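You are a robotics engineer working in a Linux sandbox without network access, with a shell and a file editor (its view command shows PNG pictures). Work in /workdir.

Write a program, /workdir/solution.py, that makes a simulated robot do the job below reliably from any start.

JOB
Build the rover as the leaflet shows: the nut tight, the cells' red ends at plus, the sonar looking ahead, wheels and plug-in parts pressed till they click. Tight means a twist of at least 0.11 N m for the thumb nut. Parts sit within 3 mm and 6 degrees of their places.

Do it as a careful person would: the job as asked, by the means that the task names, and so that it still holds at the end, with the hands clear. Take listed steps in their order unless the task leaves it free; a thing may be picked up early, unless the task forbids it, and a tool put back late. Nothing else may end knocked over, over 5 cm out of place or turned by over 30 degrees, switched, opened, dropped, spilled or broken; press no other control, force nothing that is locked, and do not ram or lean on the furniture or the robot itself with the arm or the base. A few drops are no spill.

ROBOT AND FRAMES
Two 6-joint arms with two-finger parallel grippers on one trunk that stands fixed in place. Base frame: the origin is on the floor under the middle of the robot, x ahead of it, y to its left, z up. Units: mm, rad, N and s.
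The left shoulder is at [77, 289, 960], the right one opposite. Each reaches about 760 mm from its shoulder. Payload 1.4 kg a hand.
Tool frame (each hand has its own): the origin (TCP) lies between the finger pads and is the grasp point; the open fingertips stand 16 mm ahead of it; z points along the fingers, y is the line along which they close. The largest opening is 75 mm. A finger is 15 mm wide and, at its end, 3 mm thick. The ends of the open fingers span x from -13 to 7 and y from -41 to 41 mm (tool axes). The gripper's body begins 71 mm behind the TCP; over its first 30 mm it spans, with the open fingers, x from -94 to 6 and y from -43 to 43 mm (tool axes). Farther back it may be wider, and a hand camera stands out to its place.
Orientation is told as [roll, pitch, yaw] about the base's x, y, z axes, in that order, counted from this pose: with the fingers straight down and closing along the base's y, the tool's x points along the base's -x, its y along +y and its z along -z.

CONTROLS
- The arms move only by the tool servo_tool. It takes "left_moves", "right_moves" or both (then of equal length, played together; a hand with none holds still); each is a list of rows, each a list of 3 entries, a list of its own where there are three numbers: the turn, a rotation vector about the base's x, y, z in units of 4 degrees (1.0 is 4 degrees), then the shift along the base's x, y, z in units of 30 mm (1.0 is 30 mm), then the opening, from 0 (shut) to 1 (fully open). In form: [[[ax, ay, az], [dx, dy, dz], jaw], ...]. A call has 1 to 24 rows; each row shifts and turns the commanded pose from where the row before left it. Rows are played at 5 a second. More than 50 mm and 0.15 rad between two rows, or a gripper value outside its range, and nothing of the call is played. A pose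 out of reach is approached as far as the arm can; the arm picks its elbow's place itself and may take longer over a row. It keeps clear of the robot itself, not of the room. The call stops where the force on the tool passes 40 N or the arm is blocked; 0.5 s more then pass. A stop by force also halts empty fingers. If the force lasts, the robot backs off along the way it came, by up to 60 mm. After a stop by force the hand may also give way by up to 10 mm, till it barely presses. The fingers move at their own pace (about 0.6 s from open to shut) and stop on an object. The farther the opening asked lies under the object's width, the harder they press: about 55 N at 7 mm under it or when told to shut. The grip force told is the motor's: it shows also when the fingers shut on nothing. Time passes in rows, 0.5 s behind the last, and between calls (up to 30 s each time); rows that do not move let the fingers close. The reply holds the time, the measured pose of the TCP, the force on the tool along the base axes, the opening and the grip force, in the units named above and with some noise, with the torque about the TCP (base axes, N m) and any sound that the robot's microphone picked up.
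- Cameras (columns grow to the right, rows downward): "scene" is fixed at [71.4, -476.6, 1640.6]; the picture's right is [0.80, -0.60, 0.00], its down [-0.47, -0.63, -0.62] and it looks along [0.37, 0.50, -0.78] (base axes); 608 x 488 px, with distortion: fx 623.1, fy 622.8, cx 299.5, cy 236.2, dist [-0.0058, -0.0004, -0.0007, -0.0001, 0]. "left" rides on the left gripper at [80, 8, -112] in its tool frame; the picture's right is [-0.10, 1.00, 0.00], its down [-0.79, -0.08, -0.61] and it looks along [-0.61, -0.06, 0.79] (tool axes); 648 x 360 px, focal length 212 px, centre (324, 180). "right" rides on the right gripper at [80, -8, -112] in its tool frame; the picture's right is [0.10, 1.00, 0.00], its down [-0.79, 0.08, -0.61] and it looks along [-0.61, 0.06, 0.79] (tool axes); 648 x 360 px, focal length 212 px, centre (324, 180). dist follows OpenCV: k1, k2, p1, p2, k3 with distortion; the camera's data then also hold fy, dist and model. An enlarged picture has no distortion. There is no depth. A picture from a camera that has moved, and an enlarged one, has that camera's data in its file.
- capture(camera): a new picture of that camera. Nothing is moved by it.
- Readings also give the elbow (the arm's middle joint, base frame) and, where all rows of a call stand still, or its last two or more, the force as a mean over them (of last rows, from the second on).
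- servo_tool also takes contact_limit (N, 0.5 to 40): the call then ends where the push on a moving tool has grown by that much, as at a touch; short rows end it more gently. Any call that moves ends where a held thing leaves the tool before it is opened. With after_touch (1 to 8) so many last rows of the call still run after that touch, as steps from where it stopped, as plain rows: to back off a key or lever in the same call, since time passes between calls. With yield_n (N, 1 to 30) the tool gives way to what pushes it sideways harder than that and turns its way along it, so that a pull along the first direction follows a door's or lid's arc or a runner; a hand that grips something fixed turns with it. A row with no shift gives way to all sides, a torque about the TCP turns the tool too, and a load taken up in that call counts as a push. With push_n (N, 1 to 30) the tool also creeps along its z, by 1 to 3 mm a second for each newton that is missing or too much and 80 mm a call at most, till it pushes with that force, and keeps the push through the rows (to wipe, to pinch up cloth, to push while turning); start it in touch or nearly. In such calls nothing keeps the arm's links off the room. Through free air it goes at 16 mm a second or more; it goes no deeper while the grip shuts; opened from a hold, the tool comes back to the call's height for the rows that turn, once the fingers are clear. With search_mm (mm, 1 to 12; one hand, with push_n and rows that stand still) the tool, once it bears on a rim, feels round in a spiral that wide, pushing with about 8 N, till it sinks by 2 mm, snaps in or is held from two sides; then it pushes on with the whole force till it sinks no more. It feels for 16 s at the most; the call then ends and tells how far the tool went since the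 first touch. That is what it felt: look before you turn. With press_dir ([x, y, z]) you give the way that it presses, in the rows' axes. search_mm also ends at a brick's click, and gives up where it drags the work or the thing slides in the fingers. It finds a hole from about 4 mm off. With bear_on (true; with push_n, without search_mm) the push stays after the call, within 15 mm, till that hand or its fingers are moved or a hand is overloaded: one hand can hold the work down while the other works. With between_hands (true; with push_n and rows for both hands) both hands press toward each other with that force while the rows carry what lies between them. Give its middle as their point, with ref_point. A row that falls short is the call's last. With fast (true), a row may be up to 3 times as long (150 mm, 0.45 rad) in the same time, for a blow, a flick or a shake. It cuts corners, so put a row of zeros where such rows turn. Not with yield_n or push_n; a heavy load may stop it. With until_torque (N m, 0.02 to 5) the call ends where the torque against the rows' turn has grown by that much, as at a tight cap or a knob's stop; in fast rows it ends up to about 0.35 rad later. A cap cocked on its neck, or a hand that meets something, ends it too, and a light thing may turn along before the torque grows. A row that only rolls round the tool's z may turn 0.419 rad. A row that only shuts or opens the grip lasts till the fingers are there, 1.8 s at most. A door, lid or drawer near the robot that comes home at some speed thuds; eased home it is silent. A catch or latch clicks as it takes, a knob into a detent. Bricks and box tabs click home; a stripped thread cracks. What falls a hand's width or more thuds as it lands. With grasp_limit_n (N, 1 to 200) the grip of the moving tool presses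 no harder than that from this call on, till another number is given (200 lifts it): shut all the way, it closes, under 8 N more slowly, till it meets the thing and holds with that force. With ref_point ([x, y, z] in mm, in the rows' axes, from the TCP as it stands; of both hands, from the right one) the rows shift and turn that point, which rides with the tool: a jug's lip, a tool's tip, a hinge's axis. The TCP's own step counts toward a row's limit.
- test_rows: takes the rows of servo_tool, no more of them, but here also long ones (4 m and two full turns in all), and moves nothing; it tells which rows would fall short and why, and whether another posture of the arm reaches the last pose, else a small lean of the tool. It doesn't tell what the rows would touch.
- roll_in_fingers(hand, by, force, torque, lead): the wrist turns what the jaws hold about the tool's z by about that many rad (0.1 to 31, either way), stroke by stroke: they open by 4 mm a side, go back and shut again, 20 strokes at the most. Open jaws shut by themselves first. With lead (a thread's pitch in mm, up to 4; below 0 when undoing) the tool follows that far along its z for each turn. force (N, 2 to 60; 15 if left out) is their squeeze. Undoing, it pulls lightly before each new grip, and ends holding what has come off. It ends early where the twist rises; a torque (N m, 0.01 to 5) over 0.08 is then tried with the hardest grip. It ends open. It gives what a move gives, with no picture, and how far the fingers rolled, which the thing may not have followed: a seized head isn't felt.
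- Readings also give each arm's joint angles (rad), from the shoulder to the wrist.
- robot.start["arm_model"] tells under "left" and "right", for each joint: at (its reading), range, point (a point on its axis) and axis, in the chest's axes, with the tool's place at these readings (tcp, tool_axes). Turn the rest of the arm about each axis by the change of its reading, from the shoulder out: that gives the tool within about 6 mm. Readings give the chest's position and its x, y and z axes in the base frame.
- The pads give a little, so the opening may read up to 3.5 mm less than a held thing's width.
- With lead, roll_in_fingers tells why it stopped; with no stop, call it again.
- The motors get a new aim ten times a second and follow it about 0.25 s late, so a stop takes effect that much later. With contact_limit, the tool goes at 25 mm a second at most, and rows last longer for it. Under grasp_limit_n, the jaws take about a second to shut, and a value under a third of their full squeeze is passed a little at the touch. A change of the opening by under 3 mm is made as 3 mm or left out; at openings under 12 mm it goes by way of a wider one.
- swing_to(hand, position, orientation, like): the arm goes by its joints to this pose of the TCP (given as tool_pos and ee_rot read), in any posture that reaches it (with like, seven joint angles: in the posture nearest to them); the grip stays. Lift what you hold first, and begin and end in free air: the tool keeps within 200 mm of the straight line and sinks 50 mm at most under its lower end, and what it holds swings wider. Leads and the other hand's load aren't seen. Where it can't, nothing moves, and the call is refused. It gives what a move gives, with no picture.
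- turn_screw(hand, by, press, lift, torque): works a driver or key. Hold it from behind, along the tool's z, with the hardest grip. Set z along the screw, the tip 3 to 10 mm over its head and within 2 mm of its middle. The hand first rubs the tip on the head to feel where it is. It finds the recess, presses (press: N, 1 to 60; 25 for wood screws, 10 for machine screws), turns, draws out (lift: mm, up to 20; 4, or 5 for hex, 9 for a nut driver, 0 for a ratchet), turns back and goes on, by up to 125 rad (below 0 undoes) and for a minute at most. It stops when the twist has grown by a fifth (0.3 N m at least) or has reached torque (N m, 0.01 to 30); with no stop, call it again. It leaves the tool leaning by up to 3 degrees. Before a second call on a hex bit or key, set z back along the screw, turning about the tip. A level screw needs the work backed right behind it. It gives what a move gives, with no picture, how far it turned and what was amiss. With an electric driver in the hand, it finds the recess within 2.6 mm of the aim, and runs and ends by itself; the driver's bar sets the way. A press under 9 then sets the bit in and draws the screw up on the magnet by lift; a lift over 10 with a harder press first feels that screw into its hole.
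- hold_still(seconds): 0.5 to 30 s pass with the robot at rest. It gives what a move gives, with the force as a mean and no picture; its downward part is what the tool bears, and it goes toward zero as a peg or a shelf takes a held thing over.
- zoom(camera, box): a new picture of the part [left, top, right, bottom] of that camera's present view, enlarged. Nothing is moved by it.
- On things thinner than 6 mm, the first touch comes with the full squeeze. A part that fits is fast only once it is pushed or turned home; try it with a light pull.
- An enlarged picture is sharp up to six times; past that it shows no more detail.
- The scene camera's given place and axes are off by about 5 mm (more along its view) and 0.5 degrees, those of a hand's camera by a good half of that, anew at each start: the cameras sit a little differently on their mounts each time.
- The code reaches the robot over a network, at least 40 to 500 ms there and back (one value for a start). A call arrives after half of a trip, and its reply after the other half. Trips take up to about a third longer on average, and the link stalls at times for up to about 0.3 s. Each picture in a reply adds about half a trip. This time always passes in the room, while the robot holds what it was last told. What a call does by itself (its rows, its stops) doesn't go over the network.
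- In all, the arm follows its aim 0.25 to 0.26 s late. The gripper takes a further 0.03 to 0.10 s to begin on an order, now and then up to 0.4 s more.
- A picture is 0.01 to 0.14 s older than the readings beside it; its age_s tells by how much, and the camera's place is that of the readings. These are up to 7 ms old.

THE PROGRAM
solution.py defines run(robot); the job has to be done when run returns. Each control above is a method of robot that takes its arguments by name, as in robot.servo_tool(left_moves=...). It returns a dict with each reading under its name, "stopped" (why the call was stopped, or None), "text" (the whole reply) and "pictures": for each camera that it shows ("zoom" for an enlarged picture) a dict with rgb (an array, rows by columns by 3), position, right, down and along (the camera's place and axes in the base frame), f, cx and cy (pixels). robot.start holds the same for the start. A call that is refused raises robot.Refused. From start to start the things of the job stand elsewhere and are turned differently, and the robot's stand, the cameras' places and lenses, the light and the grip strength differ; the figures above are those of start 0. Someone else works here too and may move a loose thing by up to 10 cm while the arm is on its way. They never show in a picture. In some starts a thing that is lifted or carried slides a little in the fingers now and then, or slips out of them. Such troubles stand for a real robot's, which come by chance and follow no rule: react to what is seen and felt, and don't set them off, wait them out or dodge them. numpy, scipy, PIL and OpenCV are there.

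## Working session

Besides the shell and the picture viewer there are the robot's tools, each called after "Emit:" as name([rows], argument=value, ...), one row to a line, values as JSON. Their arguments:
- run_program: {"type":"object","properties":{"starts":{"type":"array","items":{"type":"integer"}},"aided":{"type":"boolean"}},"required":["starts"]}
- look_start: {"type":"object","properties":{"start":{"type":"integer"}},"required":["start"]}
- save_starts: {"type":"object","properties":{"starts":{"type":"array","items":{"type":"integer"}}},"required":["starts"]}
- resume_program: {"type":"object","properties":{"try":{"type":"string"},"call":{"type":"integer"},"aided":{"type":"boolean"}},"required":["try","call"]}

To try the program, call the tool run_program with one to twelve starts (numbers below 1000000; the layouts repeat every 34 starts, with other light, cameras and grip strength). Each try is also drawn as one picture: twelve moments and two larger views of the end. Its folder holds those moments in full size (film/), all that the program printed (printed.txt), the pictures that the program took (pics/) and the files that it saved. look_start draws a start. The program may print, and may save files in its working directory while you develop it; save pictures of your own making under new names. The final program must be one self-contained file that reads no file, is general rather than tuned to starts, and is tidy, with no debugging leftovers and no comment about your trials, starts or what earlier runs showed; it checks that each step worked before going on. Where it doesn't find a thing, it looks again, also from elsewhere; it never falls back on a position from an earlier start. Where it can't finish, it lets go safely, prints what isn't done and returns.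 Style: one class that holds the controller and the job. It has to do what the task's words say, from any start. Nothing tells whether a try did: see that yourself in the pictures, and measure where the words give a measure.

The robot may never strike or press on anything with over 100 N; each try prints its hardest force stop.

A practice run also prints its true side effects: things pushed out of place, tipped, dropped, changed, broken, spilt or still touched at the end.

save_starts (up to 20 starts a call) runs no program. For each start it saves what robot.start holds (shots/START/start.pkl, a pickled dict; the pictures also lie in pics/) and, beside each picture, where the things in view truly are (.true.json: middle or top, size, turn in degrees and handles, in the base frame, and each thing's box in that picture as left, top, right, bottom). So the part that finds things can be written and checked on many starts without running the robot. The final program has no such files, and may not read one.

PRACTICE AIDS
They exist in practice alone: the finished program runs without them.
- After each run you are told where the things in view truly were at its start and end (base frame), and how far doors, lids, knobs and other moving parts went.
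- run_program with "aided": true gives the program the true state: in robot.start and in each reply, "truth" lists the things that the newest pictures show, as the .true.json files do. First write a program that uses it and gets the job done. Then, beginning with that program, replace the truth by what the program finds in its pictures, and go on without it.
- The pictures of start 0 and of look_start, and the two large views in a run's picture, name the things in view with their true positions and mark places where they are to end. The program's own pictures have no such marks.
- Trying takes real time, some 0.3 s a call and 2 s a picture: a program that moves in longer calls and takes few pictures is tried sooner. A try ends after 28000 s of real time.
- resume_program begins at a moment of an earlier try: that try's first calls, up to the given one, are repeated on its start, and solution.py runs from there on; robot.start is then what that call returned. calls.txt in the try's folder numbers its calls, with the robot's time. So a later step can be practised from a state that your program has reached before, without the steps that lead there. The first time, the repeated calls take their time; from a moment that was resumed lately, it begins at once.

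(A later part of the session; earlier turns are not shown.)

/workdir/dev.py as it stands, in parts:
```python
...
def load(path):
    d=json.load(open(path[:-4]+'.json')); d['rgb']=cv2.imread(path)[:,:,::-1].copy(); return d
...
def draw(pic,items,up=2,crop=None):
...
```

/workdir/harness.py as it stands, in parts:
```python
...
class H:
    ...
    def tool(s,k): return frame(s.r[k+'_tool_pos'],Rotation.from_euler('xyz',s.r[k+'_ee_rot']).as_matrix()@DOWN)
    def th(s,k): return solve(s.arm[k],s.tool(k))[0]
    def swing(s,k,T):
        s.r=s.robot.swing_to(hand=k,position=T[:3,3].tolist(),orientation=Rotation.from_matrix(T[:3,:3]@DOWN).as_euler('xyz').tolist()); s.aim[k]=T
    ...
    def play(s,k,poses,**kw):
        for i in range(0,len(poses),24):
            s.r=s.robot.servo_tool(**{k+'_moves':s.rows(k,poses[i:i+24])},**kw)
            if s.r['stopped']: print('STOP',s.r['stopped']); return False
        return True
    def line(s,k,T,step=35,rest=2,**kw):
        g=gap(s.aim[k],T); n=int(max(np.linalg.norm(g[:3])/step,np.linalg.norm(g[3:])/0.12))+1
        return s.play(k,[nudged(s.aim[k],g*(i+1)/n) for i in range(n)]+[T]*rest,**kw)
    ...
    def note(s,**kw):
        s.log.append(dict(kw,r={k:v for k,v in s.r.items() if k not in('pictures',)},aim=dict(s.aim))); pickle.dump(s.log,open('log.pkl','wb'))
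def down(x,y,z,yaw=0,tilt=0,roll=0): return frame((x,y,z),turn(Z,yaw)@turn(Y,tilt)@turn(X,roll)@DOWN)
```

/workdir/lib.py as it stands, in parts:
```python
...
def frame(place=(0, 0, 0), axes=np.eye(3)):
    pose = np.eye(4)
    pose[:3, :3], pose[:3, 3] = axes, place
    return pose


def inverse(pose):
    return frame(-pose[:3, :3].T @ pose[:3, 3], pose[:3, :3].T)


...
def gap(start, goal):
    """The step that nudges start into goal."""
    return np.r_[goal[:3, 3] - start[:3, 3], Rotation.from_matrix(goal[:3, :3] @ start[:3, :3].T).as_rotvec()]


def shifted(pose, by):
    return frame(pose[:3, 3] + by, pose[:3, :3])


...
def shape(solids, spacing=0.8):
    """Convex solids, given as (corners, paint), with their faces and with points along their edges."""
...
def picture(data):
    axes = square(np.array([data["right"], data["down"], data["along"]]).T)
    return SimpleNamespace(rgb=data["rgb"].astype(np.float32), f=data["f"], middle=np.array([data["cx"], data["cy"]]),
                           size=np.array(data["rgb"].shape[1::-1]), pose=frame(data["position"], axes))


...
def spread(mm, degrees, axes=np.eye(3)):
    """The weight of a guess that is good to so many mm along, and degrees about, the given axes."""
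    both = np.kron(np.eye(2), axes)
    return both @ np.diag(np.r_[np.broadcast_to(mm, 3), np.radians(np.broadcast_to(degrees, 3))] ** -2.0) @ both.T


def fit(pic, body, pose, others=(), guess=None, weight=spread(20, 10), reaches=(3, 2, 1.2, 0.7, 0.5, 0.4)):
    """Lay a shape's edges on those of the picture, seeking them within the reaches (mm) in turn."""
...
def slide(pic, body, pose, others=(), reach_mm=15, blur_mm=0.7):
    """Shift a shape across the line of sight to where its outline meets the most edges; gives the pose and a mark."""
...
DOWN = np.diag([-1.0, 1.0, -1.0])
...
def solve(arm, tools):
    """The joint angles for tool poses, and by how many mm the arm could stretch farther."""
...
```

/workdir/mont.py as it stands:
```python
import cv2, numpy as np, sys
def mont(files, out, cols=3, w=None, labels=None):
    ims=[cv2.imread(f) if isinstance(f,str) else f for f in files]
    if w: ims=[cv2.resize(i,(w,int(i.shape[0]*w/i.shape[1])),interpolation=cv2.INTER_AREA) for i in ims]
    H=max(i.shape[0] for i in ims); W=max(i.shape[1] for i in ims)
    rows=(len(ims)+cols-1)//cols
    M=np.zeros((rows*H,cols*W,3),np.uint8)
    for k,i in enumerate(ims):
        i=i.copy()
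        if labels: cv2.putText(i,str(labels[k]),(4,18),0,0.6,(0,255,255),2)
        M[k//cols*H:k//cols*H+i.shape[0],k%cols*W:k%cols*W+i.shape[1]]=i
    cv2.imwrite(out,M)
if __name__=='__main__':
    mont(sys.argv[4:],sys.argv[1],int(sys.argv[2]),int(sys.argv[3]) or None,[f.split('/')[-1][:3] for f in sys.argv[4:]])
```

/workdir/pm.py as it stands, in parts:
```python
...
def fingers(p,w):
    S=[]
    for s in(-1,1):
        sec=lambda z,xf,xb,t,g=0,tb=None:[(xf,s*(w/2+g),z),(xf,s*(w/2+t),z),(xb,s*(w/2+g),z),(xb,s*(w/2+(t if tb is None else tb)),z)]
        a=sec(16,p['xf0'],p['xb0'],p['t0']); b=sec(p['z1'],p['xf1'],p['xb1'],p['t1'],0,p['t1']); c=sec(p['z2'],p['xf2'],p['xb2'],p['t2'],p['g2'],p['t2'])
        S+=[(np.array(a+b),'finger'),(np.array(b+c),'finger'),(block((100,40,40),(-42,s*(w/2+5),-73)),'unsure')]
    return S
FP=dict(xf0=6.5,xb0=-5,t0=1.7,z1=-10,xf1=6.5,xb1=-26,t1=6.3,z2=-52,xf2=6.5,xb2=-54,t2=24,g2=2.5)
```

View /workdir/start0/pics/000_scene.png

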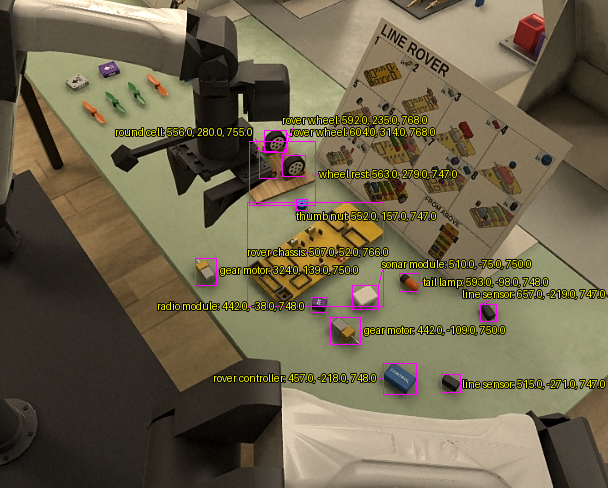

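View /workdir/tmp/a.png

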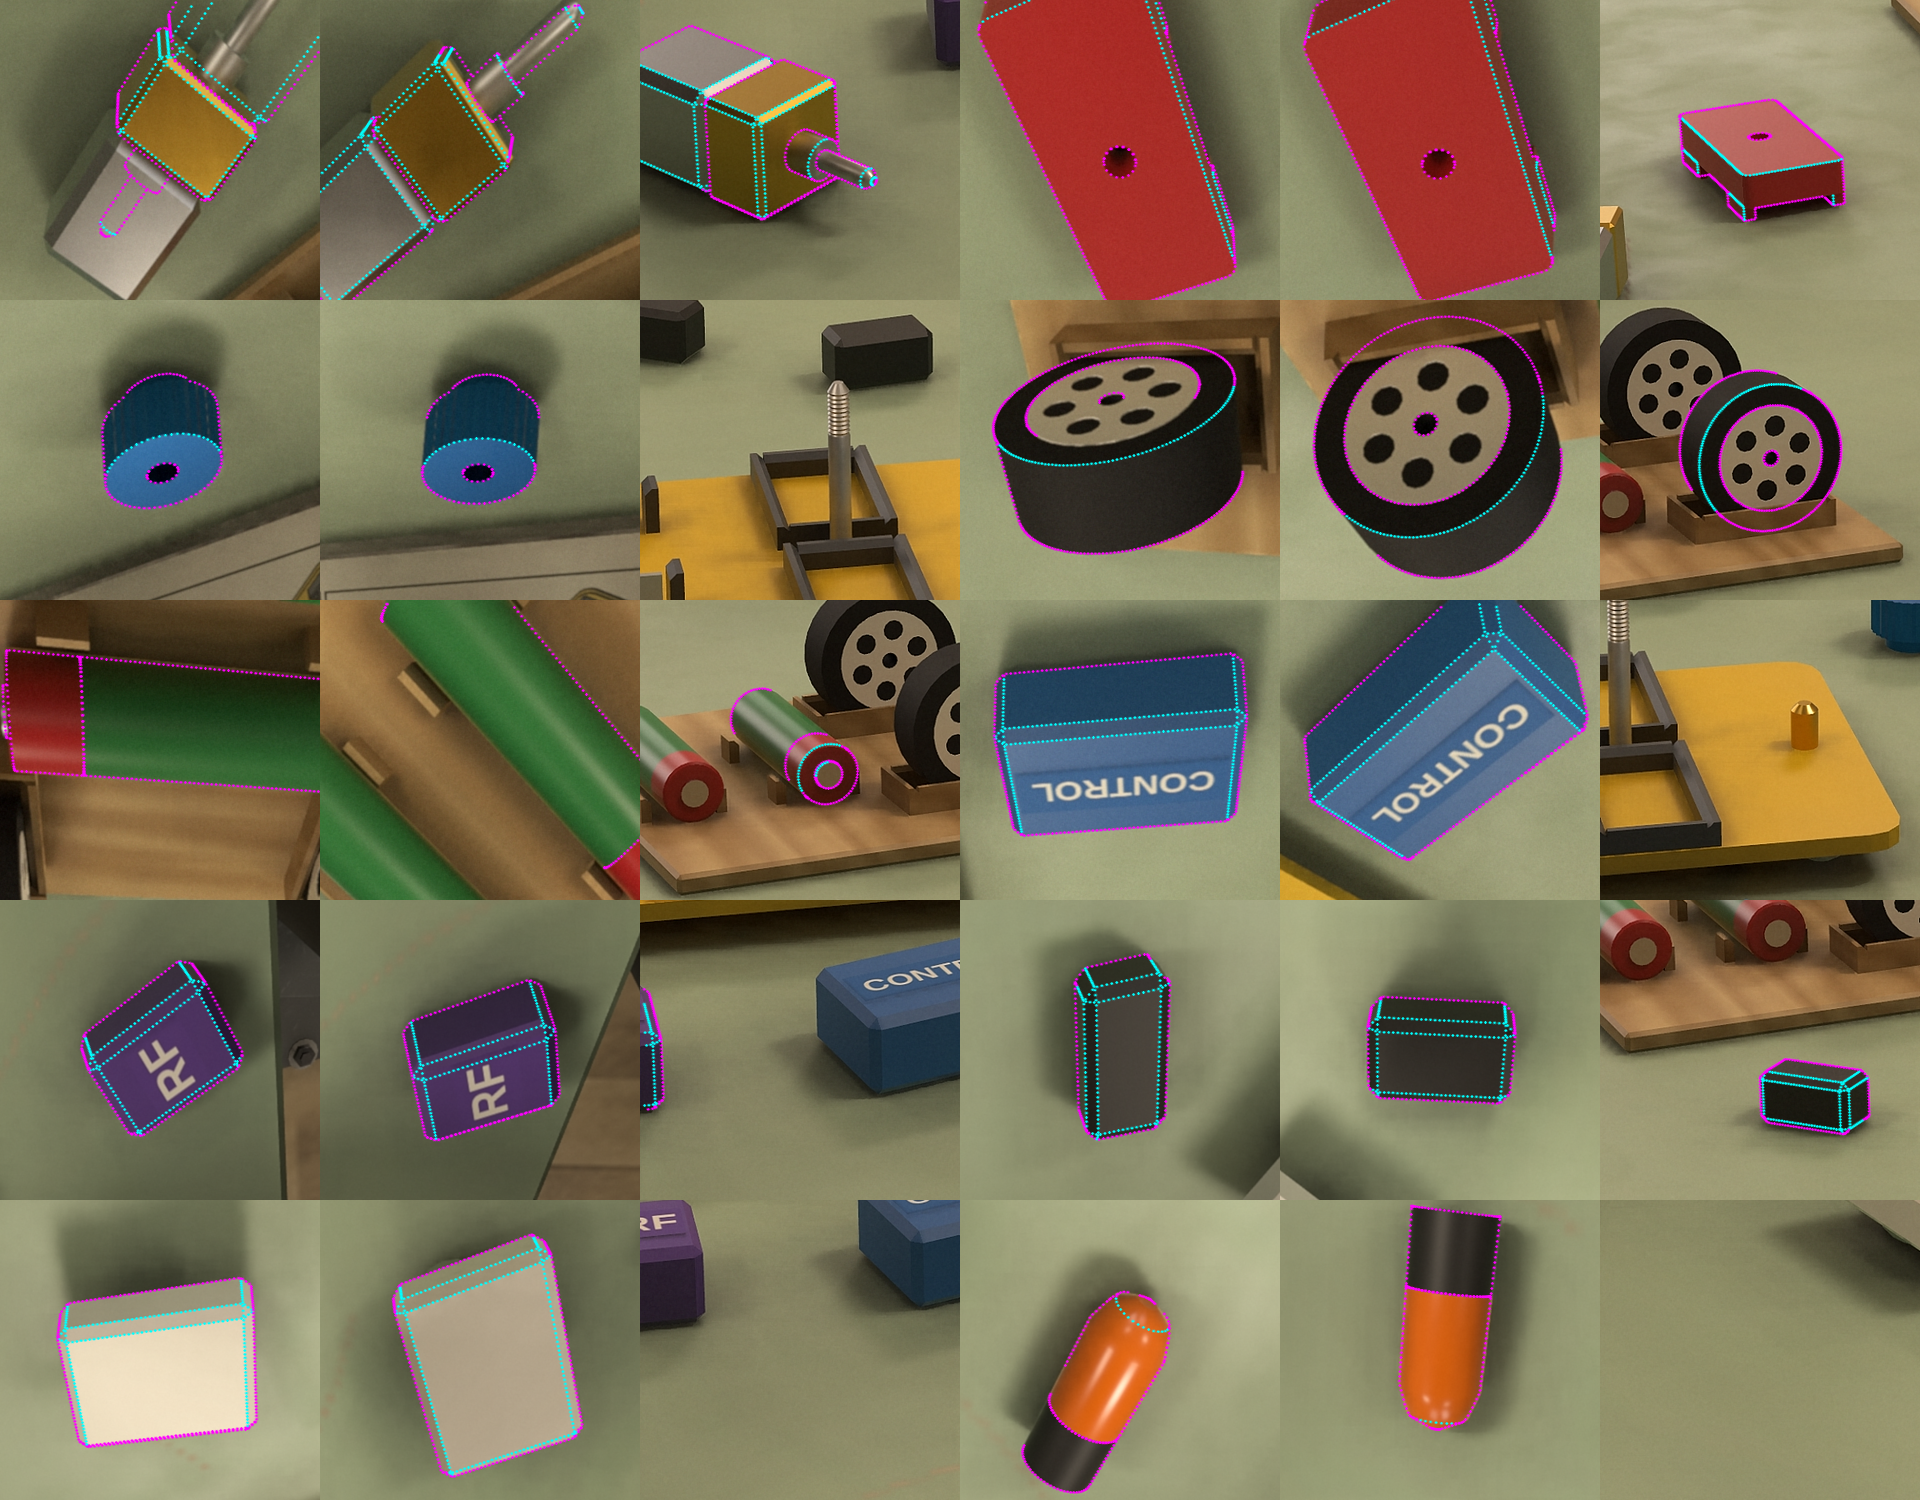

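```bash
cd /workdir && ls tmp runs/003_start0/pics runs/004_start9/pics runs/005_start9/pics | head -120; cat shots/0/pics/000_scene.true.json | head -60
```

```text
runs/003_start0/pics:
000_left.json
000_left.png
000_right.json
000_right.png
000_scene.json
000_scene.png
001_zoom.json
001_zoom.png
002_zoom.json
002_zoom.png
003_zoom.json
003_zoom.png
004_zoom.json
004_zoom.png
005_zoom.json
005_zoom.png
006_zoom.json
006_zoom.png
007_zoom.json
007_zoom.png

runs/004_start9/pics:
000_left.json
000_left.png
000_right.json
000_right.png
000_scene.json
000_scene.png
001_zoom.json
001_zoom.png
002_zoom.json
002_zoom.png
003_zoom.json
003_zoom.png
004_zoom.json
004_zoom.png
005_zoom.json
005_zoom.png
006_zoom.json
006_zoom.png
007_zoom.json
007_zoom.png
008_zoom.json
008_zoom.png
009_zoom.json
009_zoom.png
010_zoom.json
010_zoom.png
011_zoom.json
011_zoom.png
012_zoom.json
012_zoom.png
013_zoom.json
013_zoom.png

runs/005_start9/pics:
000_left.json
000_left.png
000_right.json
000_right.png
000_scene.json
000_scene.png
050_left.json
050_left.png
052_zoom.json
052_zoom.png
054_zoom.json
054_zoom.png

tmp:
a.png
b.png
cal.pkl
m0.png
m1.png
m2.png
parts.pkl
{"time_s": 0.0, "things": [{"name": "rover chassis", "centre": [507.0, 52.0, 766.0], "size": [100.0, 245.0, 52.0], "yaw": -86.0, "tilt": 0, "foot_top_z": [740.0, 792.0], "box": [247, 202, 383, 306]}, {"name": "gear motor", "centre": [324.0, 139.0, 750.0], "size": [20.0, 20.0, 56.0], "yaw": -94.0, "tilt": 90, "foot_top_z": [740.0, 760.0], "box": [195, 258, 216, 285]}, {"name": "gear motor", "centre": [442.0, -109.0, 750.0], "size": [20.0, 20.0, 56.0], "yaw": -83.0, "tilt": 90, "foot_top_z": [740.0, 760.0], "box": [330, 317, 360, 344]}, {"name": "motor clamp", "centre": [496.0, 405.0, 746.0], "size": [58.0, 27.0, 13.0], "yaw":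 164.0, "tilt": 0, "foot_top_z": [740.0, 753.0]}, {"name": "rover wheel", "centre": [604.0, 314.0, 768.0], "size": [44.0, 44.0, 16.0], "yaw": 172.0, "tilt": 90, "foot_top_z": [743.0, 792.0], "box": [264, 130, 286, 152]}, {"name": "round cell", "centre": [556.0, 280.0, 755.0], "size": [65.0, 18.0, 18.0], "yaw": -98.0, "tilt": 9, "foot_top_z": [745.0, 765.0], "box": [259, 151, 277, 178]}, {"name": "line sensor", "centre": [515.0, -271.0, 747.0], "size": [14.0, 14.0, 26.0], "yaw": 39.0, "tilt": 90, "foot_top_z": [740.0, 754.0], "box": [441, 374, 460, 392]}, {"name": "rover wheel", "centre": [592.0, 235.0, 768.0], "size": [44.0, 44.0, 16.0], "yaw": 172.0, "tilt": 90, "foot_top_z": [743.0, 792.0], "box": [282, 155, 305, 176]}, {"name": "round cell", "centre": [517.0, 286.0, 755.0], "size": [65.0, 18.0, 18.0], "yaw": -98.0, "tilt": 9, "foot_top_z": [745.0, 765.0]}, {"name": "line sensor", "centre": [657.0, -219.0, 747.0], "size": [14.0, 14.0, 26.0], "yaw": -36.0, "tilt": 90, "foot_top_z": [740.0, 754.0], "box": [480, 304, 496, 321]}, {"name": "thumb nut", "centre": [552.0, 157.0, 747.0], "size": [20.0, 20.0, 14.0], "yaw": 19.0, "tilt": 0, "foot_top_z": [740.0, 754.0], "box": [296, 199, 307, 210]}, {"name": "rover controller", "centre": [457.0, -218.0, 748.0], "size": [44.0, 28.0, 16.0], "yaw": -76.0, "tilt": 0, "foot_top_z": [740.0, 756.0], "box": [383, 363, 416, 394]}, {"name": "radio module", "centre": [442.0, -38.0, 748.0], "size": [18.0, 24.0, 16.0], "yaw": 40.0, "tilt": 0, "foot_top_z": [740.0, 756.0], "box": [311, 297, 327, 312]}, {"name": "sonar module", "centre": [510.0, -75.0, 750.0], "size": [36.0, 20.0, 28.0], "yaw": 175.0, "tilt": 90, "foot_top_z": [740.0, 760.0], "box": [352, 285, 378, 309]}, {"name": "tail lamp", "centre": [593.0, -98.0, 748.0], "size": [16.0, 16.0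, 35.0], "yaw": -86.0, "tilt": 90, "foot_top_z": [740.0, 756.0], "box": [399, 273, 419, 291]}, {"name": "wheel rest", "centre": [563.0, 279.0, 747.0], "size": [150.0, 130.0, 14.0], "yaw": -98.0, "tilt": 0, "foot_top_z": [740.0, 754.0], "box": [249, 141, 315, 205]}]}
```

```bash
cd /workdir && python3 - <<'E'
import json,numpy as np
for s in range(34):
    T=json.load(open(f'shots/{s}/pics/000_scene.true.json'))['things']
    c=[t for t in T if t['name']=='rover chassis']
    if not c: print(s,'none'); continue
    c=c[0]; a=np.radians(c['yaw']); p=np.array(c['centre'][:2]); ey=np.array([-np.sin(a),np.cos(a)])
    d=lambda q:min(np.linalg.norm(q-(60,300)),np.linalg.norm(q-(60,-300)))
    print(s,p,c['yaw'],'stud %.0f peg %.0f front %.0f'%(d(p+69.5*ey),d(p+109.5*ey),d(p-106*ey)))
E
cat > solution.py <<'E'
import sys; sys.path.insert(0,'/workdir')
from harness import *
np.set_printoptions(precision=1,suppress=True,linewidth=200)
def run(robot):
    h=H(robot); k='right'
    def say(tag): print(tag,np.array(h.r[k+'_tool_pos']),'aim',h.aim[k][:3,3],'F',h.r[k+'_wrist_force'],h.r.get(k+'_mean force'),h.r['stopped'],'t',h.r['clock'],'e',1e3*(solve(h.arm[k],h.aim[k])[0]-h.th(k))); h.note(kind=tag)
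    h.jaw[k]=0
    h.swing(k,down(400,-400,900,0)); say('swing')
    h.line(k,down(400,-400,800,0)); say('above')
    h.line(k,down(400,-400,720,0),step=5,rest=0,contact_limit=4); say('touch'); print(h.r['text'])
    h.aim[k]=h.tool(k)
    h.play(k,[h.aim[k]]*4); say('still')
    h.line(k,shifted(h.aim[k],(0,0,40)),rest=5); say('up40')
    h.line(k,shifted(h.aim[k],(0,0,-20)),rest=5); say('down20')
    h.swing(k,down(400,-400,850,0)); say('swing'); 
    h.line(k,down(400,-400,785,0),rest=4); say('above')
    for i in range(22):
        ok=h.line(k,shifted(h.aim[k],(0,0,-4)),rest=3); say('step')
        if not ok: print(h.r['text']); break
    h.aim[k]=h.tool(k); h.play(k,[h.aim[k]]*4); say('still')
    h.line(k,shifted(h.aim[k],(0,0,40)),rest=5); say('up40')
    h.line(k,shifted(h.aim[k],(0,0,-20)),rest=5); say('down20')
    for n in (8,20,30):
        h.play(k,[h.aim[k]]*8,push_n=n); say('push%d'%n); print(h.r['text'])
        h.aim[k]=h.tool(k); h.r=robot.hold_still(seconds=1); say('hold')
        h.line(k,shifted(h.aim[k],(0,0,30)),rest=5); say('up30')
        h.line(k,shifted(h.aim[k],(0,0,-15)),rest=5); say('down15')
    h.line(k,shifted(h.aim[k],(0,0,80)),rest=5); say('up')
E
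```

```text
0 [507.  52.] -86.0 stud 571 peg 606 front 426
1 [449.  46.] -91.0 stud 525 peg 560 front 379
2 [505.  75.] -92.0 stud 562 peg 600 front 405
3 [501. 201.] 81.0 stud 383 peg 343 front 558
4 [442.  56.] -80.0 stud 507 peg 539 front 382
5 [435. -28.] 178.0 stud 424 peg 405 front 439
6 [406. -12.] -91.0 stud 505 peg 538 front 376
7 [432.  97.] -86.0 stud 484 peg 519 front 339
8 [422. -41.] -86.0 stud 506 peg 541 front 359
9 [ 388. -113.] -90.0 stud 439 peg 476 front 290
10 [391.  89.] -80.0 stud 446 peg 479 front 322
11 [400.  99.] -79.0 stud 449 peg 482 front 323
12 [488.  56.] -95.0 stud 557 peg 594 front 399
13 [383. -10.] -90.0 stud 488 peg 521 front 362
14 [339. -85.] -100.0 stud 402 peg 434 front 291
15 [388.  70.] -87.0 stud 457 peg 491 front 324
16 [ 364. -132.] -80.0 stud 414 peg 452 front 249
17 [389.  -5.] -94.0 stud 493 peg 524 front 372
18 [ 343. -136.] -83.0 stud 392 peg 430 front 233
19 [388.  87.] -90.0 stud 451 peg 487 front 308
20 [495.   9.] -96.0 stud 586 peg 620 front 432
21 [459.  -4.] -111.0 stud 537 peg 563 front 401
22 [392. -53.] -91.0 stud 471 peg 505 front 336
23 [470.  80.] -98.0 stud 531 peg 569 front 368
24 [447. 131.] -98.0 stud 490 peg 529 front 321
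25 [434.  59.] -91.0 stud 505 peg 541 front 359
26 [458. -83.] 109.0 stud 385 peg 346 front 558
27 [403. -76.] -88.0 stud 471 peg 507 front 324
28 [ 403. -137.] -75.0 stud 448 peg 488 front 276
29 [ 369. -121.] -95.0 stud 416 peg 451 front 277
30 [ 455. -149.] 88.0 stud 360 peg 325 front 522
31 [448. -33.] 176.0 stud 431 peg 412 front 456
32 [453. -16.] -92.0 stud 541 peg 575 front 406
33 [488. -32.] -104.0 stud 555 peg 586 front 438
```

Emit:
run_program(starts=[0])

```text
start 0: the program ran to its end; ended at 87 s after 46 calls; force stops 0; side effects: none; picture: runs/010_start0/film.png
truly, at the start (base frame, mm): rover chassis middle [507.0, 52.0, 766.0], turned -86.0 degrees; gear motor middle [324.0, 139.0, 750.0], turned -94.0 degrees; gear motor middle [442.0, -109.0, 750.0], turned -83.0 degrees; motor clamp middle [496.0, 405.0, 746.0], turned 164.0 degrees; rover wheel middle [604.0, 314.0, 768.0], turned 172.0 degrees; round cell middle [556.0, 280.0, 755.0], turned -98.0 degrees; line sensor middle [515.0, -271.0, 747.0], turned 39.0 degrees; rover wheel middle [592.0, 235.0, 768.0], turned 172.0 degrees; round cell middle [517.0, 286.0, 755.0], turned -98.0 degrees; line sensor middle [657.0, -219.0, 747.0], turned -36.0 degrees; thumb nut middle [552.0, 157.0, 747.0], turned 19.0 degrees; rover controller middle [457.0, -218.0, 748.0], turned -76.0 degrees; radio module middle [442.0, -38.0, 748.0], turned 40.0 degrees; sonar module middle [510.0, -75.0, 750.0], turned 175.0 degrees; tail lamp middle [593.0, -98.0, 748.0], turned -86.0 degrees; wheel rest middle [563.0, 279.0, 747.0], turned -98.0 degrees
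truly, at the end (base frame, mm): rover chassis middle [507.0, 52.0, 766.0], turned -86.0 degrees; gear motor middle [324.0, 139.0, 750.0], turned -94.0 degrees; gear motor middle [442.0, -109.0, 750.0], turned -83.0 degrees; motor clamp middle [496.0, 405.0, 746.0], turned 164.0 degrees; rover wheel middle [604.0, 314.0, 768.0], turned 172.0 degrees; round cell middle [556.0, 280.0, 755.0], turned -98.0 degrees; line sensor middle [515.0, -271.0, 747.0], turned 39.0 degrees; rover wheel middle [592.0, 235.0, 768.0], turned 172.0 degrees; round cell middle [517.0, 286.0, 755.0], turned -98.0 degrees; line sensor middle [657.0, -219.0, 747.0], turned -36.0 degrees; thumb nut middle [552.0, 157.0, 747.0], turned 19.0 degrees; rover controller middle [457.0, -218.0, 748.0], turned -76.0 degrees; radio module middle [442.0, -38.0, 748.0], turned 40.0 degrees; sonar module middle [510.0, -75.0, 750.0], turned 175.0 degrees; tail lamp middle [593.0, -98.0, 748.0], turned -86.0 degrees; wheel rest middle [563.0, 279.0, 747.0], turned -98.0 degrees
tool_pos: [398.0, -399.8, 753.4]
right_ee_rot: [-0.003, 0.01, 0.005]
right_wrist_force: [-2.1, 1.3, 20.1]
right_mean force: [-0.69, 0.58, 11.51]
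right_moment: [0.02, 0.1, 0.02]
right_width: 0.0
right_grasp_force: 40.5
right_joint angles: [-0.253, 0.756, 0.0, 1.737, 0.658, 1.576, -0.257]
right_elbow: [255.1, -349.9, 1152.0]
right joints allow a turn about the tool's z of: [2.443, -1.745]
chest position: [-0.2, 0.3, 960.0]
chest axes: [[1.0, 0.0, 0.0003], [0.0, 1.0, -0.0003], [-0.0003, 0.0003, 1.0]]
hold [ 398.  -399.8  753.4] aim [ 398.  -399.8  753.4] F [-3.3, 1.9, 20.0] [-2.24, 1.47, 19.68] None t 72.0 e [0. 0. 0. 0. 0. 0.]
up30 [ 398.4 -399.2  755.1] aim [ 398.  -399.8  783.4] F [2.2, -0.8, 7.2] [2.44, -0.25, 7.17] None t 74.1 e [ -1.1 -63.  -21.9  86.6  -1.5  -1.1]
down15 [ 398.4 -399.   754.2] aim [ 398.  -399.8  768.4] F [0.6, 0.2, 11.8] [0.67, -0.05, 12.41] None t 76.2 e [ -2.  -32.  -10.3  44.2  -0.5  -2. ]
push30 [ 398.4 -399.6  752.5] aim [ 398.  -399.8  768.4] F [-4.0, 1.4, 29.4] [-1.97, 0.89, 22.51] None t 78.7 e [ -0.8 -44.8   3.3  33.2   0.1  -0.8]
clock: 78.7
left_tool_pos: [315.9, 97.4, 960.4]
left_ee_rot: [-0.012, 0.005, -0.014]
left_wrist_force: [-0.1, -0.2, -0.5]
left_mean force: [0.05, -0.12, -0.03]
left_moment: [0.01, -0.01, 0.03]
left_width: 74.9
left_grasp_force: 0.1
left_joint angles: [0.59, 0.346, 0.0, 1.497, 1.297, 1.559, 0.574]
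left_elbow: [151.0, 238.9, 1208.0]
right_tool_pos: [398.4, -399.6, 752.5]
right_ee_rot: [-0.001, 0.018, 0.005]
right_wrist_force: [-4.0, 1.4, 29.4]
right_mean force: [-1.97, 0.89, 22.51]
right_moment: [-0.03, -0.07, 0.06]
right_width: 0.0
right_grasp_force: 40.5
right_joint angles: [-0.251, 0.764, 0.0, 1.726, 0.667, 1.576, -0.257]
right_elbow: [256.2, -351.1, 1150.9]
right joints allow a turn about the tool's z of: [2.443, -1.745]
chest position: [-0.4, 0.5, 960.0]
chest axes: [[1.0, 0.0, 0.0004], [0.0, 1.0, -0.0004], [-0.0004, 0.0004, 1.0]]
hold [ 398.4 -399.6  752.5] aim [ 398.4 -399.6  752.5] F [-2.9, 2.2, 28.5] [-3.35, 1.42, 29.0] None t 80.6 e [0. 0. 0. 0. 0. 0.]
up30 [ 398.6 -398.8  754.2] aim [ 398.4 -399.6  782.5] F [-0.4, 0.1, 13.0] [0.21, 0.06, 12.53] None t 82.6 e [ -2.6 -62.6 -22.3  86.    0.7  -0.6]
down15 [ 398.4 -399.1  753.6] aim [ 398.4 -399.6  767.5] F [-1.1, 0.8, 20.0] [-0.6, 0.27, 19.46] None t 84.7 e [ -1.7 -30.8 -10.9  42.9   0.7   0.3]
up [ 391.3 -397.   789.1] aim [ 398.4 -399.6  847.5] F [0.4, -0.5, -0.7] [0.09, 0.13, -0.98] None t 87.1 e [  -1.3  -84.1 -121.   198.5   -1.4   -1.4]
```

```bash
cd /workdir && grep -v -E '^(left_|right_|chest|clock|right joints)' runs/010_start0/printed.txt
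```

```text
swing [ 395.  -397.9  898.9] aim [ 400. -400.  900.] F [-2.9, 0.2, -1.0] None None t 1.2 e [ -8.2   8.9 -20.5  -1.8   4.   33.8]
above [ 402.6 -399.6  805.6] aim [ 400. -400.  800.] F [0.4, -0.4, 0.5] [0.31, 0.01, 0.65] None t 3.0 e [-5.  18.3 -2.7  1.7  2.6  7. ]
STOP stopped in row 15 (right hand): the force on the tool changed by as much as was asked; the commanded pose now lies on the row's line, as far along as the tool got
touch [ 405.4 -400.2  755.6] aim [ 400. -400.  720.] F [-0.1, 0.5, 2.3] None stopped in row 15 (right hand): the force on the tool changed by as much as was asked; the commanded pose now lies on the row's line, as far along as the tool got t 6.8 e [ -5.3  92.4   8.6 -78.4   3.3   4.6]
stopped in row 15 (right hand): the force on the tool changed by as much as was asked; the commanded pose now lies on the row's line, as far along as the tool got
still [ 405.4 -400.2  755.7] aim [ 405.4 -400.2  755.6] F [-0.3, 0.3, 0.9] [-0.21, 0.4, 0.72] None t 8.5 e [ 0.   0.2  0.1 -0.3  0.   0. ]
up40 [ 401.  -398.8  784.9] aim [ 405.4 -400.2  795.6] F [0.0, -0.8, -0.7] [-0.02, 0.29, -1.4] None t 10.8 e [ -0.6 -25.7  -8.8  12.7  -0.4   0.4]
down20 [ 410.8 -401.4  781.9] aim [ 405.4 -400.2  775.6] F [0.6, -0.7, 0.8] [0.0, 0.2, 1.05] None t 12.8 e [-0.4 14.3  8.1 -0.8 -0.6  1.5]
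swing [ 407.7 -400.6  844.2] aim [ 400. -400.  850.] F [1.3, -0.8, 0.9] None None t 14.0 e [-6.  -9.6 -4.8 42.4  4.   3. ]
above [ 402.3 -399.9  790.4] aim [ 400. -400.  785.] F [0.3, 0.8, -0.4] [0.27, -0.14, 0.44] None t 16.1 e [ -3.7   9.4   9.7 -13.3   2.6   5.3]
step [ 405.2 -400.7  789.4] aim [ 400. -400.  781.] F [0.5, 0.8, 1.8] [0.3, 0.03, 0.72] None t 17.8 e [ -3.5  16.8  13.2 -11.7   2.4   5.4]
step [ 405.9 -400.8  786.2] aim [ 400. -400.  777.] F [-0.7, 1.0, 1.0] [-0.05, 0.17, 1.12] None t 19.4 e [ -4.3  18.6  14.1 -12.1   3.8   4.7]
step [ 406.  -400.8  783.2] aim [ 400. -400.  773.] F [0.0, 0.1, 0.9] [0.15, 0.07, 0.92] None t 21.0 e [ -3.6  20.5  15.8 -16.    1.9   5.4]
step [ 406.2 -400.8  778.8] aim [ 400. -400.  769.] F [-0.4, -0.4, 0.2] [-0.16, 0.08, 1.31] None t 22.7 e [ -3.8  18.6  17.1 -16.5   2.1   5.2]
step [ 406.1 -400.9  774.5] aim [ 400. -400.  765.] F [-0.1, 0.3, 1.7] [0.14, 0.02, 1.09] None t 24.4 e [ -3.4  19.4  14.5 -13.8   1.9   5.6]
step [ 405.8 -401.1  770.4] aim [ 400. -400.  761.] F [-0.1, 0.3, 0.4] [0.04, -0.05, 1.13] None t 26.1 e [ -2.7  20.3  12.4 -12.6   1.9   6.3]
step [ 405.7 -401.1  767.1] aim [ 400. -400.  757.] F [0.7, 0.1, 1.9] [0.1, -0.1, 1.06] None t 27.8 e [ -3.4  23.   11.1 -13.4   3.8   5.5]
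step [ 405.3 -401.   761.3] aim [ 400. -400.  753.] F [0.6, 0.5, 1.0] [0.44, 0.19, 0.96] None t 29.5 e [ -2.6  18.4  10.3 -10.6   2.4   4.3]
step [ 405.9 -400.8  758.2] aim [ 400. -400.  749.] F [-0.7, 0.4, 0.9] [-0.05, 0.01, 0.99] None t 31.1 e [ -3.5  20.9  10.6 -11.4   1.9   5.5]
step [ 405.9 -400.5  755. ] aim [ 400. -400.  745.] F [-1.5, -0.7, 4.6] [0.1, -0.05, 3.83] None t 32.8 e [ -4.4  21.8  12.6 -16.2   2.4   4.5]
step [ 405.9 -400.5  754.8] aim [ 400. -400.  741.] F [-0.1, -0.3, 6.3] [-0.54, 0.03, 6.14] None t 34.5 e [ -4.4  31.3  13.9 -27.    2.4   4.5]
step [ 405.8 -401.   754.6] aim [ 400. -400.  737.] F [0.0, 0.0, 9.0] [-0.44, 0.62, 8.16] None t 36.1 e [ -3.2  40.8  15.1 -37.7   2.4   5.8]
step [ 405.9 -400.8  754.4] aim [ 400. -400.  733.] F [-1.2, 0.8, 10.3] [-1.33, 0.28, 9.93] None t 37.9 e [ -3.7  50.3  16.2 -48.3   2.4   5.3]
step [ 405.9 -400.9  754.2] aim [ 400. -400.  729.] F [-2.4, 1.3, 11.5] [-2.18, 1.1, 11.78] None t 39.6 e [ -3.5  60.   16.9 -58.7   2.4   5.5]
step [ 405.8 -401.2  754.1] aim [ 400. -400.  725.] F [-2.1, 0.7, 12.8] [-1.55, 1.04, 13.09] None t 41.2 e [ -2.5  70.2  17.3 -69.3   2.4   4.5]
step [ 406.  -401.2  753.8] aim [ 400. -400.  721.] F [-2.5, 0.8, 16.1] [-2.75, 0.99, 16.33] None t 42.9 e [ -3.   77.9  21.  -82.6   2.9   6. ]
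step [ 406.1 -401.1  753.6] aim [ 400. -400.  717.] F [-3.1, 0.4, 18.7] [-2.52, 1.43, 18.64] None t 44.5 e [ -3.6  85.5  25.2 -97.3   3.7   5.3]
step [ 406.2 -401.1  753.3] aim [ 400. -400.  713.] F [-2.8, 1.5, 20.6] [-2.49, 1.17, 21.08] None t 46.2 e [  -3.2   92.5   29.9 -112.5    2.5    5.8]
step [ 406.3 -401.2  753.2] aim [ 400. -400.  709.] F [-2.4, 1.3, 22.4] [-2.38, 1.49, 23.12] None t 47.9 e [  -3.4   98.7   36.8 -130.4    3.8    3.6]
step [ 406.3 -401.3  753. ] aim [ 400. -400.  705.] F [-2.7, -0.1, 25.7] [-2.54, 1.39, 25.66] None t 49.7 e [  -3.6  105.9   41.4 -146.     4.8    3.4]
step [ 406.3 -401.3  752.7] aim [ 400. -400.  701.] F [-3.1, 0.8, 27.5] [-2.45, 1.54, 27.93] None t 51.4 e [  -3.7  115.5   41.5 -156.7    5.1    3.3]
step [ 406.2 -401.2  752.4] aim [ 400. -400.  697.] F [-2.5, 0.6, 30.5] [-2.62, 1.3, 30.23] None t 53.1 e [  -3.5  122.8   45.4 -172.3    4.2    3.5]
still [ 406.2 -401.2  752.4] aim [ 406.2 -401.2  752.4] F [-1.7, 1.4, 31.5] [-2.27, 1.41, 30.47] None t 54.8 e [-0.8  0.4 -0.7  0.9  1.9 -0.8]
up40 [ 406.2 -401.4  754.6] aim [ 406.2 -401.2  792.4] F [2.3, -0.5, 11.8] [2.41, 0.29, 11.47] None t 57.0 e [  0.1 -73.2 -44.9 128.8   1.3  -1.9]
down20 [ 406.1 -401.4  753.7] aim [ 406.2 -401.2  772.4] F [-0.4, 0.7, 18.4] [0.17, 0.4, 18.82] None t 59.2 e [  0.2 -33.4 -27.   71.1   1.3  -1.8]
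push8 [ 405.9 -401.5  754.6] aim [ 406.2 -401.2  772.4] F [2.2, -0.1, 11.7] [1.68, 0.4, 14.66] None t 61.7 e [  0.2 -27.3 -33.4  75.8   2.2  -1.8]
hold [ 405.9 -401.5  754.6] aim [ 405.9 -401.5  754.6] F [2.9, 0.8, 11.3] [2.62, 0.34, 10.8] None t 63.5 e [0. 0. 0. 0. 0. 0.]
up30 [ 398.2 -399.5  758.2] aim [ 405.9 -401.5  784.6] F [2.7, -0.9, -1.2] [2.8, -0.3, -1.02] None t 65.6 e [  0.1 -55.6 -31.3  60.9  -0.4   0.1]
down15 [ 398.1 -399.4  755.4] aim [ 405.9 -401.5  769.6] F [2.0, -0.1, 2.7] [1.4, -0.31, 2.35] None t 67.7 e [  0.4 -23.  -31.1  36.1  -1.5   0.4]
push20 [ 398.  -399.8  753.4] aim [ 405.9 -401.5  769.6] F [-2.1, 1.3, 20.1] [-0.69, 0.58, 11.51] None t 70.2 e [  1.2 -29.3 -29.5  39.   -1.    1.2]
hold [ 398.  -399.8  753.4] aim [ 398.  -399.8  753.4] F [-3.3, 1.9, 20.0] [-2.24, 1.47, 19.68] None t 72.0 e [0. 0. 0. 0. 0. 0.]
up30 [ 398.4 -399.2  755.1] aim [ 398.  -399.8  783.4] F [2.2, -0.8, 7.2] [2.44, -0.25, 7.17] None t 74.1 e [ -1.1 -63.  -21.9  86.6  -1.5  -1.1]
down15 [ 398.4 -399.   754.2] aim [ 398.  -399.8  768.4] F [0.6, 0.2, 11.8] [0.67, -0.05, 12.41] None t 76.2 e [ -2.  -32.  -10.3  44.2  -0.5  -2. ]
push30 [ 398.4 -399.6  752.5] aim [ 398.  -399.8  768.4] F [-4.0, 1.4, 29.4] [-1.97, 0.89, 22.51] None t 78.7 e [ -0.8 -44.8   3.3  33.2   0.1  -0.8]
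hold [ 398.4 -399.6  752.5] aim [ 398.4 -399.6  752.5] F [-2.9, 2.2, 28.5] [-3.35, 1.42, 29.0] None t 80.6 e [0. 0. 0. 0. 0. 0.]
up30 [ 398.6 -398.8  754.2] aim [ 398.4 -399.6  782.5] F [-0.4, 0.1, 13.0] [0.21, 0.06, 12.53] None t 82.6 e [ -2.6 -62.6 -22.3  86.    0.7  -0.6]
down15 [ 398.4 -399.1  753.6] aim [ 398.4 -399.6  767.5] F [-1.1, 0.8, 20.0] [-0.6, 0.27, 19.46] None t 84.7 e [ -1.7 -30.8 -10.9  42.9   0.7   0.3]
up [ 391.3 -397.   789.1] aim [ 398.4 -399.6  847.5] F [0.4, -0.5, -0.7] [0.09, 0.13, -0.98] None t 87.1 e [  -1.3  -84.1 -121.   198.5   -1.4   -1.4]
```

```bash
cd /workdir
python3 - <<'E'
from mont import mont
mont([f'shots/{s}/pics/000_{k}.png' for s in (0,2,3,5,12,20,21,26,33) for k in('left','right')],'tmp/a.png',4,480,[f'{s}{k}' for s in (0,2,3,5,12,20,21,26,33) for k in 'LR'])
E
```

```text
(no output)
```

View /workdir/tmp/a.png

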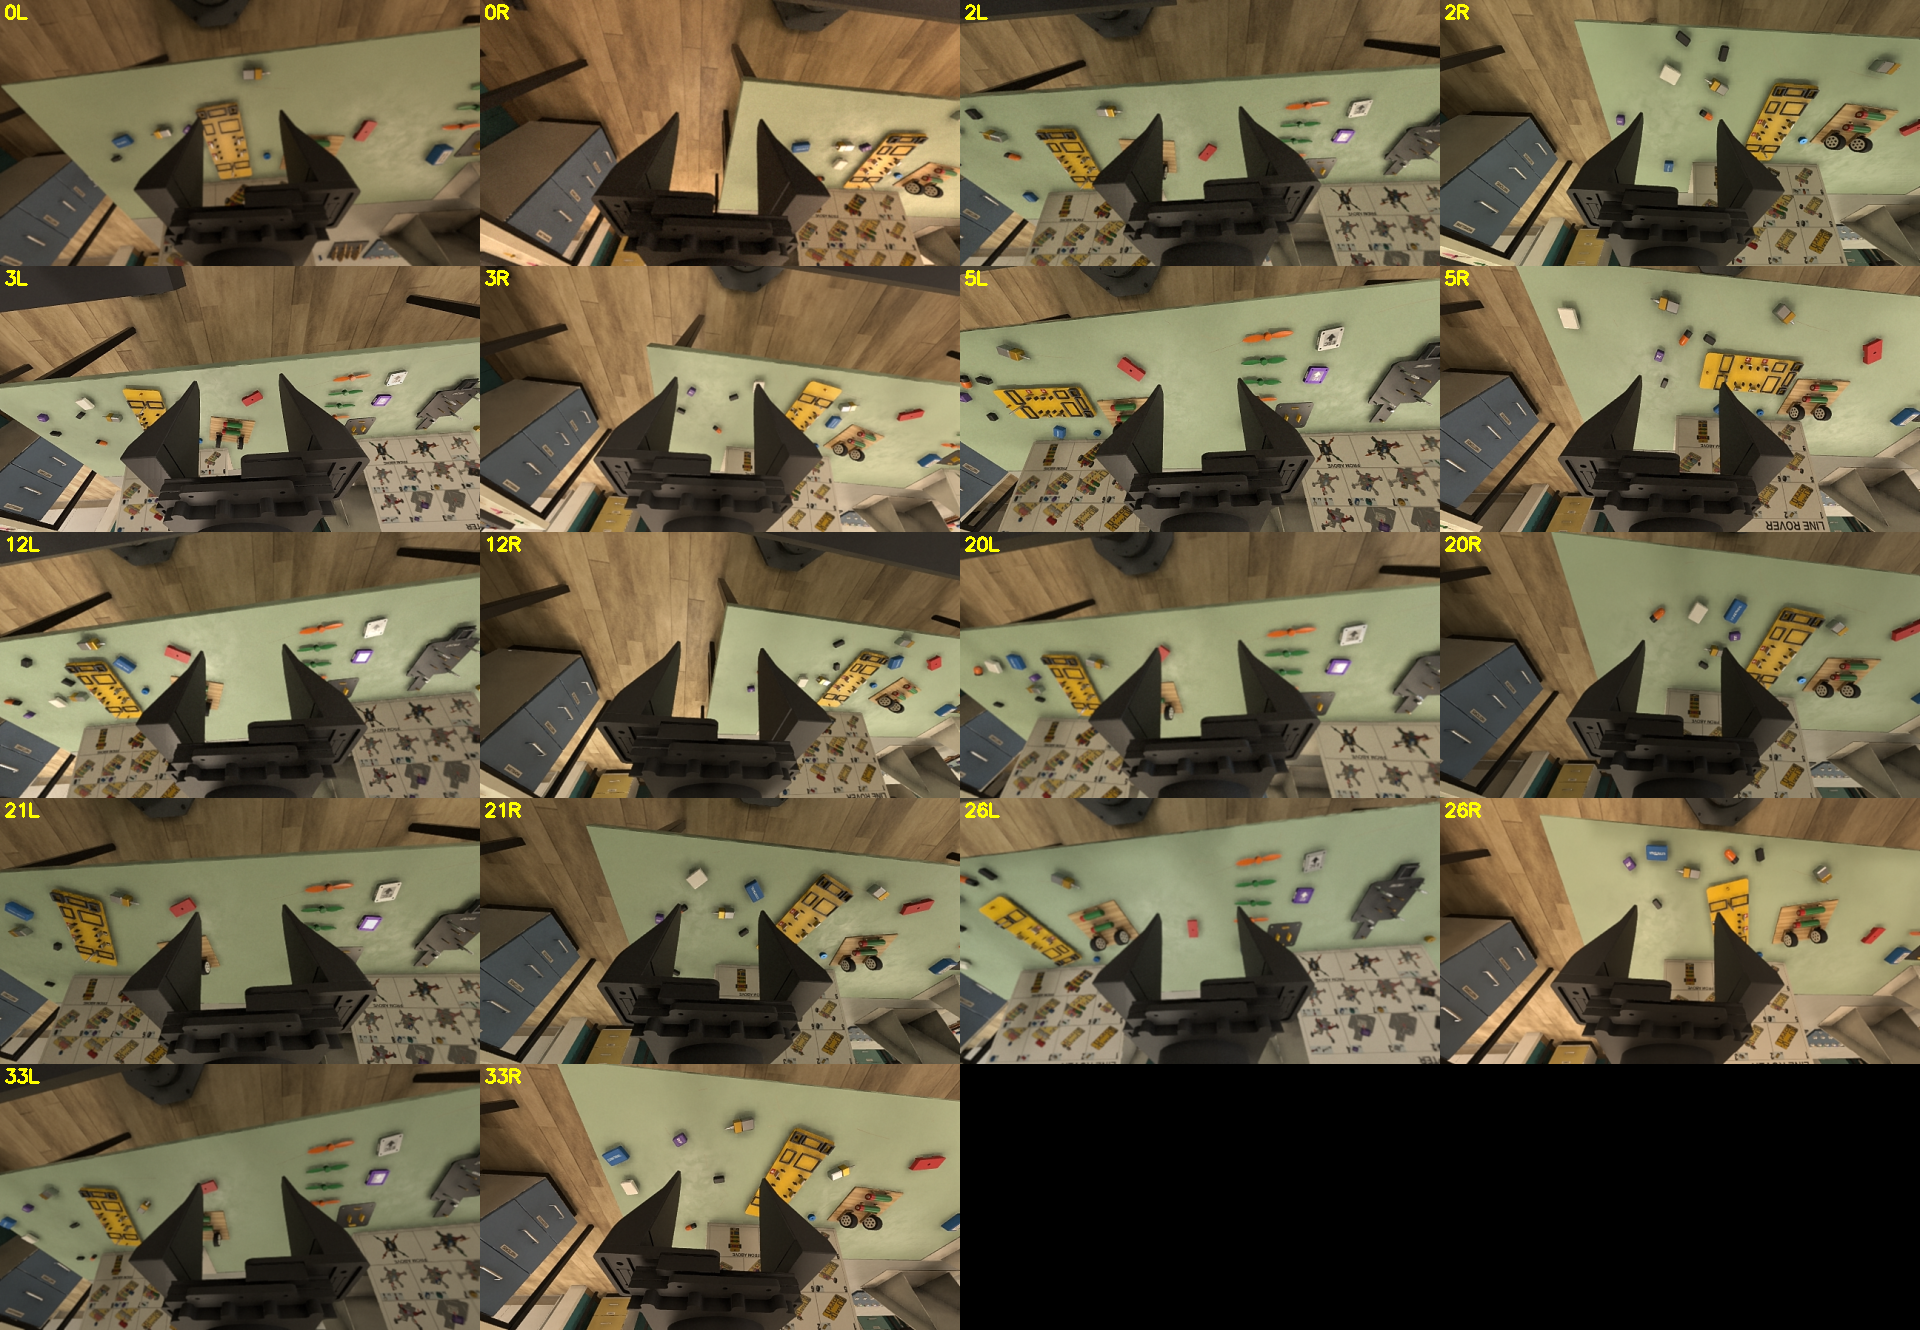

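```bash
cd /workdir && export OMP_NUM_THREADS=1 && cat > t7.py <<'E'
from calib import *
from pm import *
from mont import mont
def tool(r,k): return frame(r[k+'_tool_pos'],Rotation.from_euler('xyz',r[k+'_ee_rot']).as_matrix()@DOWN)
ims=[]
for s in (13,17):
    L=pickle.load(open(f'runs/008_start{s}/log.pkl','rb'))
    for e in L:
        if e['kind'].startswith('fin'):
            k=e.get('k') or e.get('side'); p=picture(e['pic']); w=e['r'][k+'_width']; T=inverse(p.pose)@tool(e['r'],k)
            B=shape(fingers(FP,w)); T2,m=slide(p,B,T,reach_mm=8); r=fit(p,B,T2,guess=T,weight=spread(4,1))
            print(s,k,w,p.f,r.score,gap(inverse(T),inverse(r.pose))*[1,1,1,57,57,57])
            if s==13: ims.append(dev.draw(p,[(B,r.pose)],1))
print(L[0].keys(),set(e['kind'] for e in L))
mont(ims,'tmp/a.png',3)
E
python3 t7.py
```

```text
13 left 74.9 529.9 0.8291254234101241 [-1.8  -0.52  1.62  0.46 -0.98  0.54]
13 left 50.0 529.9 0.7735917245948636 [-2.03 -2.08  1.8   0.15 -0.9   0.01]
13 left 24.8 529.9 0.7555271826117355 [-4.5  -3.46  5.24  0.18 -0.65 -0.77]
13 left 0.0 529.9 0.9050305202831839 [-2.09 -4.    3.4  -0.15 -0.66 -1.12]
13 right 74.9 529.9 0.7878562046203408 [ 0.27 -3.24 -2.48 -0.67 -0.61 -0.69]
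13 right 50.0 529.9 0.808162095733928 [ 0.05 -0.19 -1.19 -0.18 -0.67  0.33]
13 right 24.8 529.9 0.8037924922593637 [-2.31  0.01  2.18 -0.2  -0.57  0.4 ]
13 right 0.0 529.9 0.9052466357748364 [-0.53  1.24  0.88  0.06 -0.48  1.16]
17 left 75.1 529.9 0.7565889544301813 [-0.54 -0.25  5.4   0.11 -0.65  0.17]
17 left 49.9 529.9 0.715976017051625 [-1.58 -0.72  5.64 -0.06 -0.36 -0.  ]
17 left 24.9 529.9 0.7640840387969673 [-3.16 -1.74  8.72 -0.01 -0.35 -0.48]
17 left 0.0 529.9 0.7940019080034844 [-0.57 -2.84  7.14 -0.2  -0.49 -1.29]
17 right 75.1 529.9 0.7315260049612479 [ 0.8  -1.93  6.69 -0.57 -0.7  -0.96]
17 right 49.9 529.9 0.7344520576444848 [ 0.29 -0.36  7.43 -0.27 -0.71 -0.52]
17 right 24.9 529.9 0.764939684220957 [-1.77  1.32 10.8  -0.19 -0.55  0.24]
17 right 0.0 529.9 0.8459775659721313 [-0.05  2.92  9.5   0.21 -0.43  1.09]
dict_keys(['kind', 'r', 'aim']) {'motor clamp', 'radio module', 'chassis', 'gear motor', 'line sensor', 'thumb nut', 'sonar module', 'start', 'rover wheel', 'tail lamp', 'round cell', 'finger', 'rover controller', 'wheel rest'}
```

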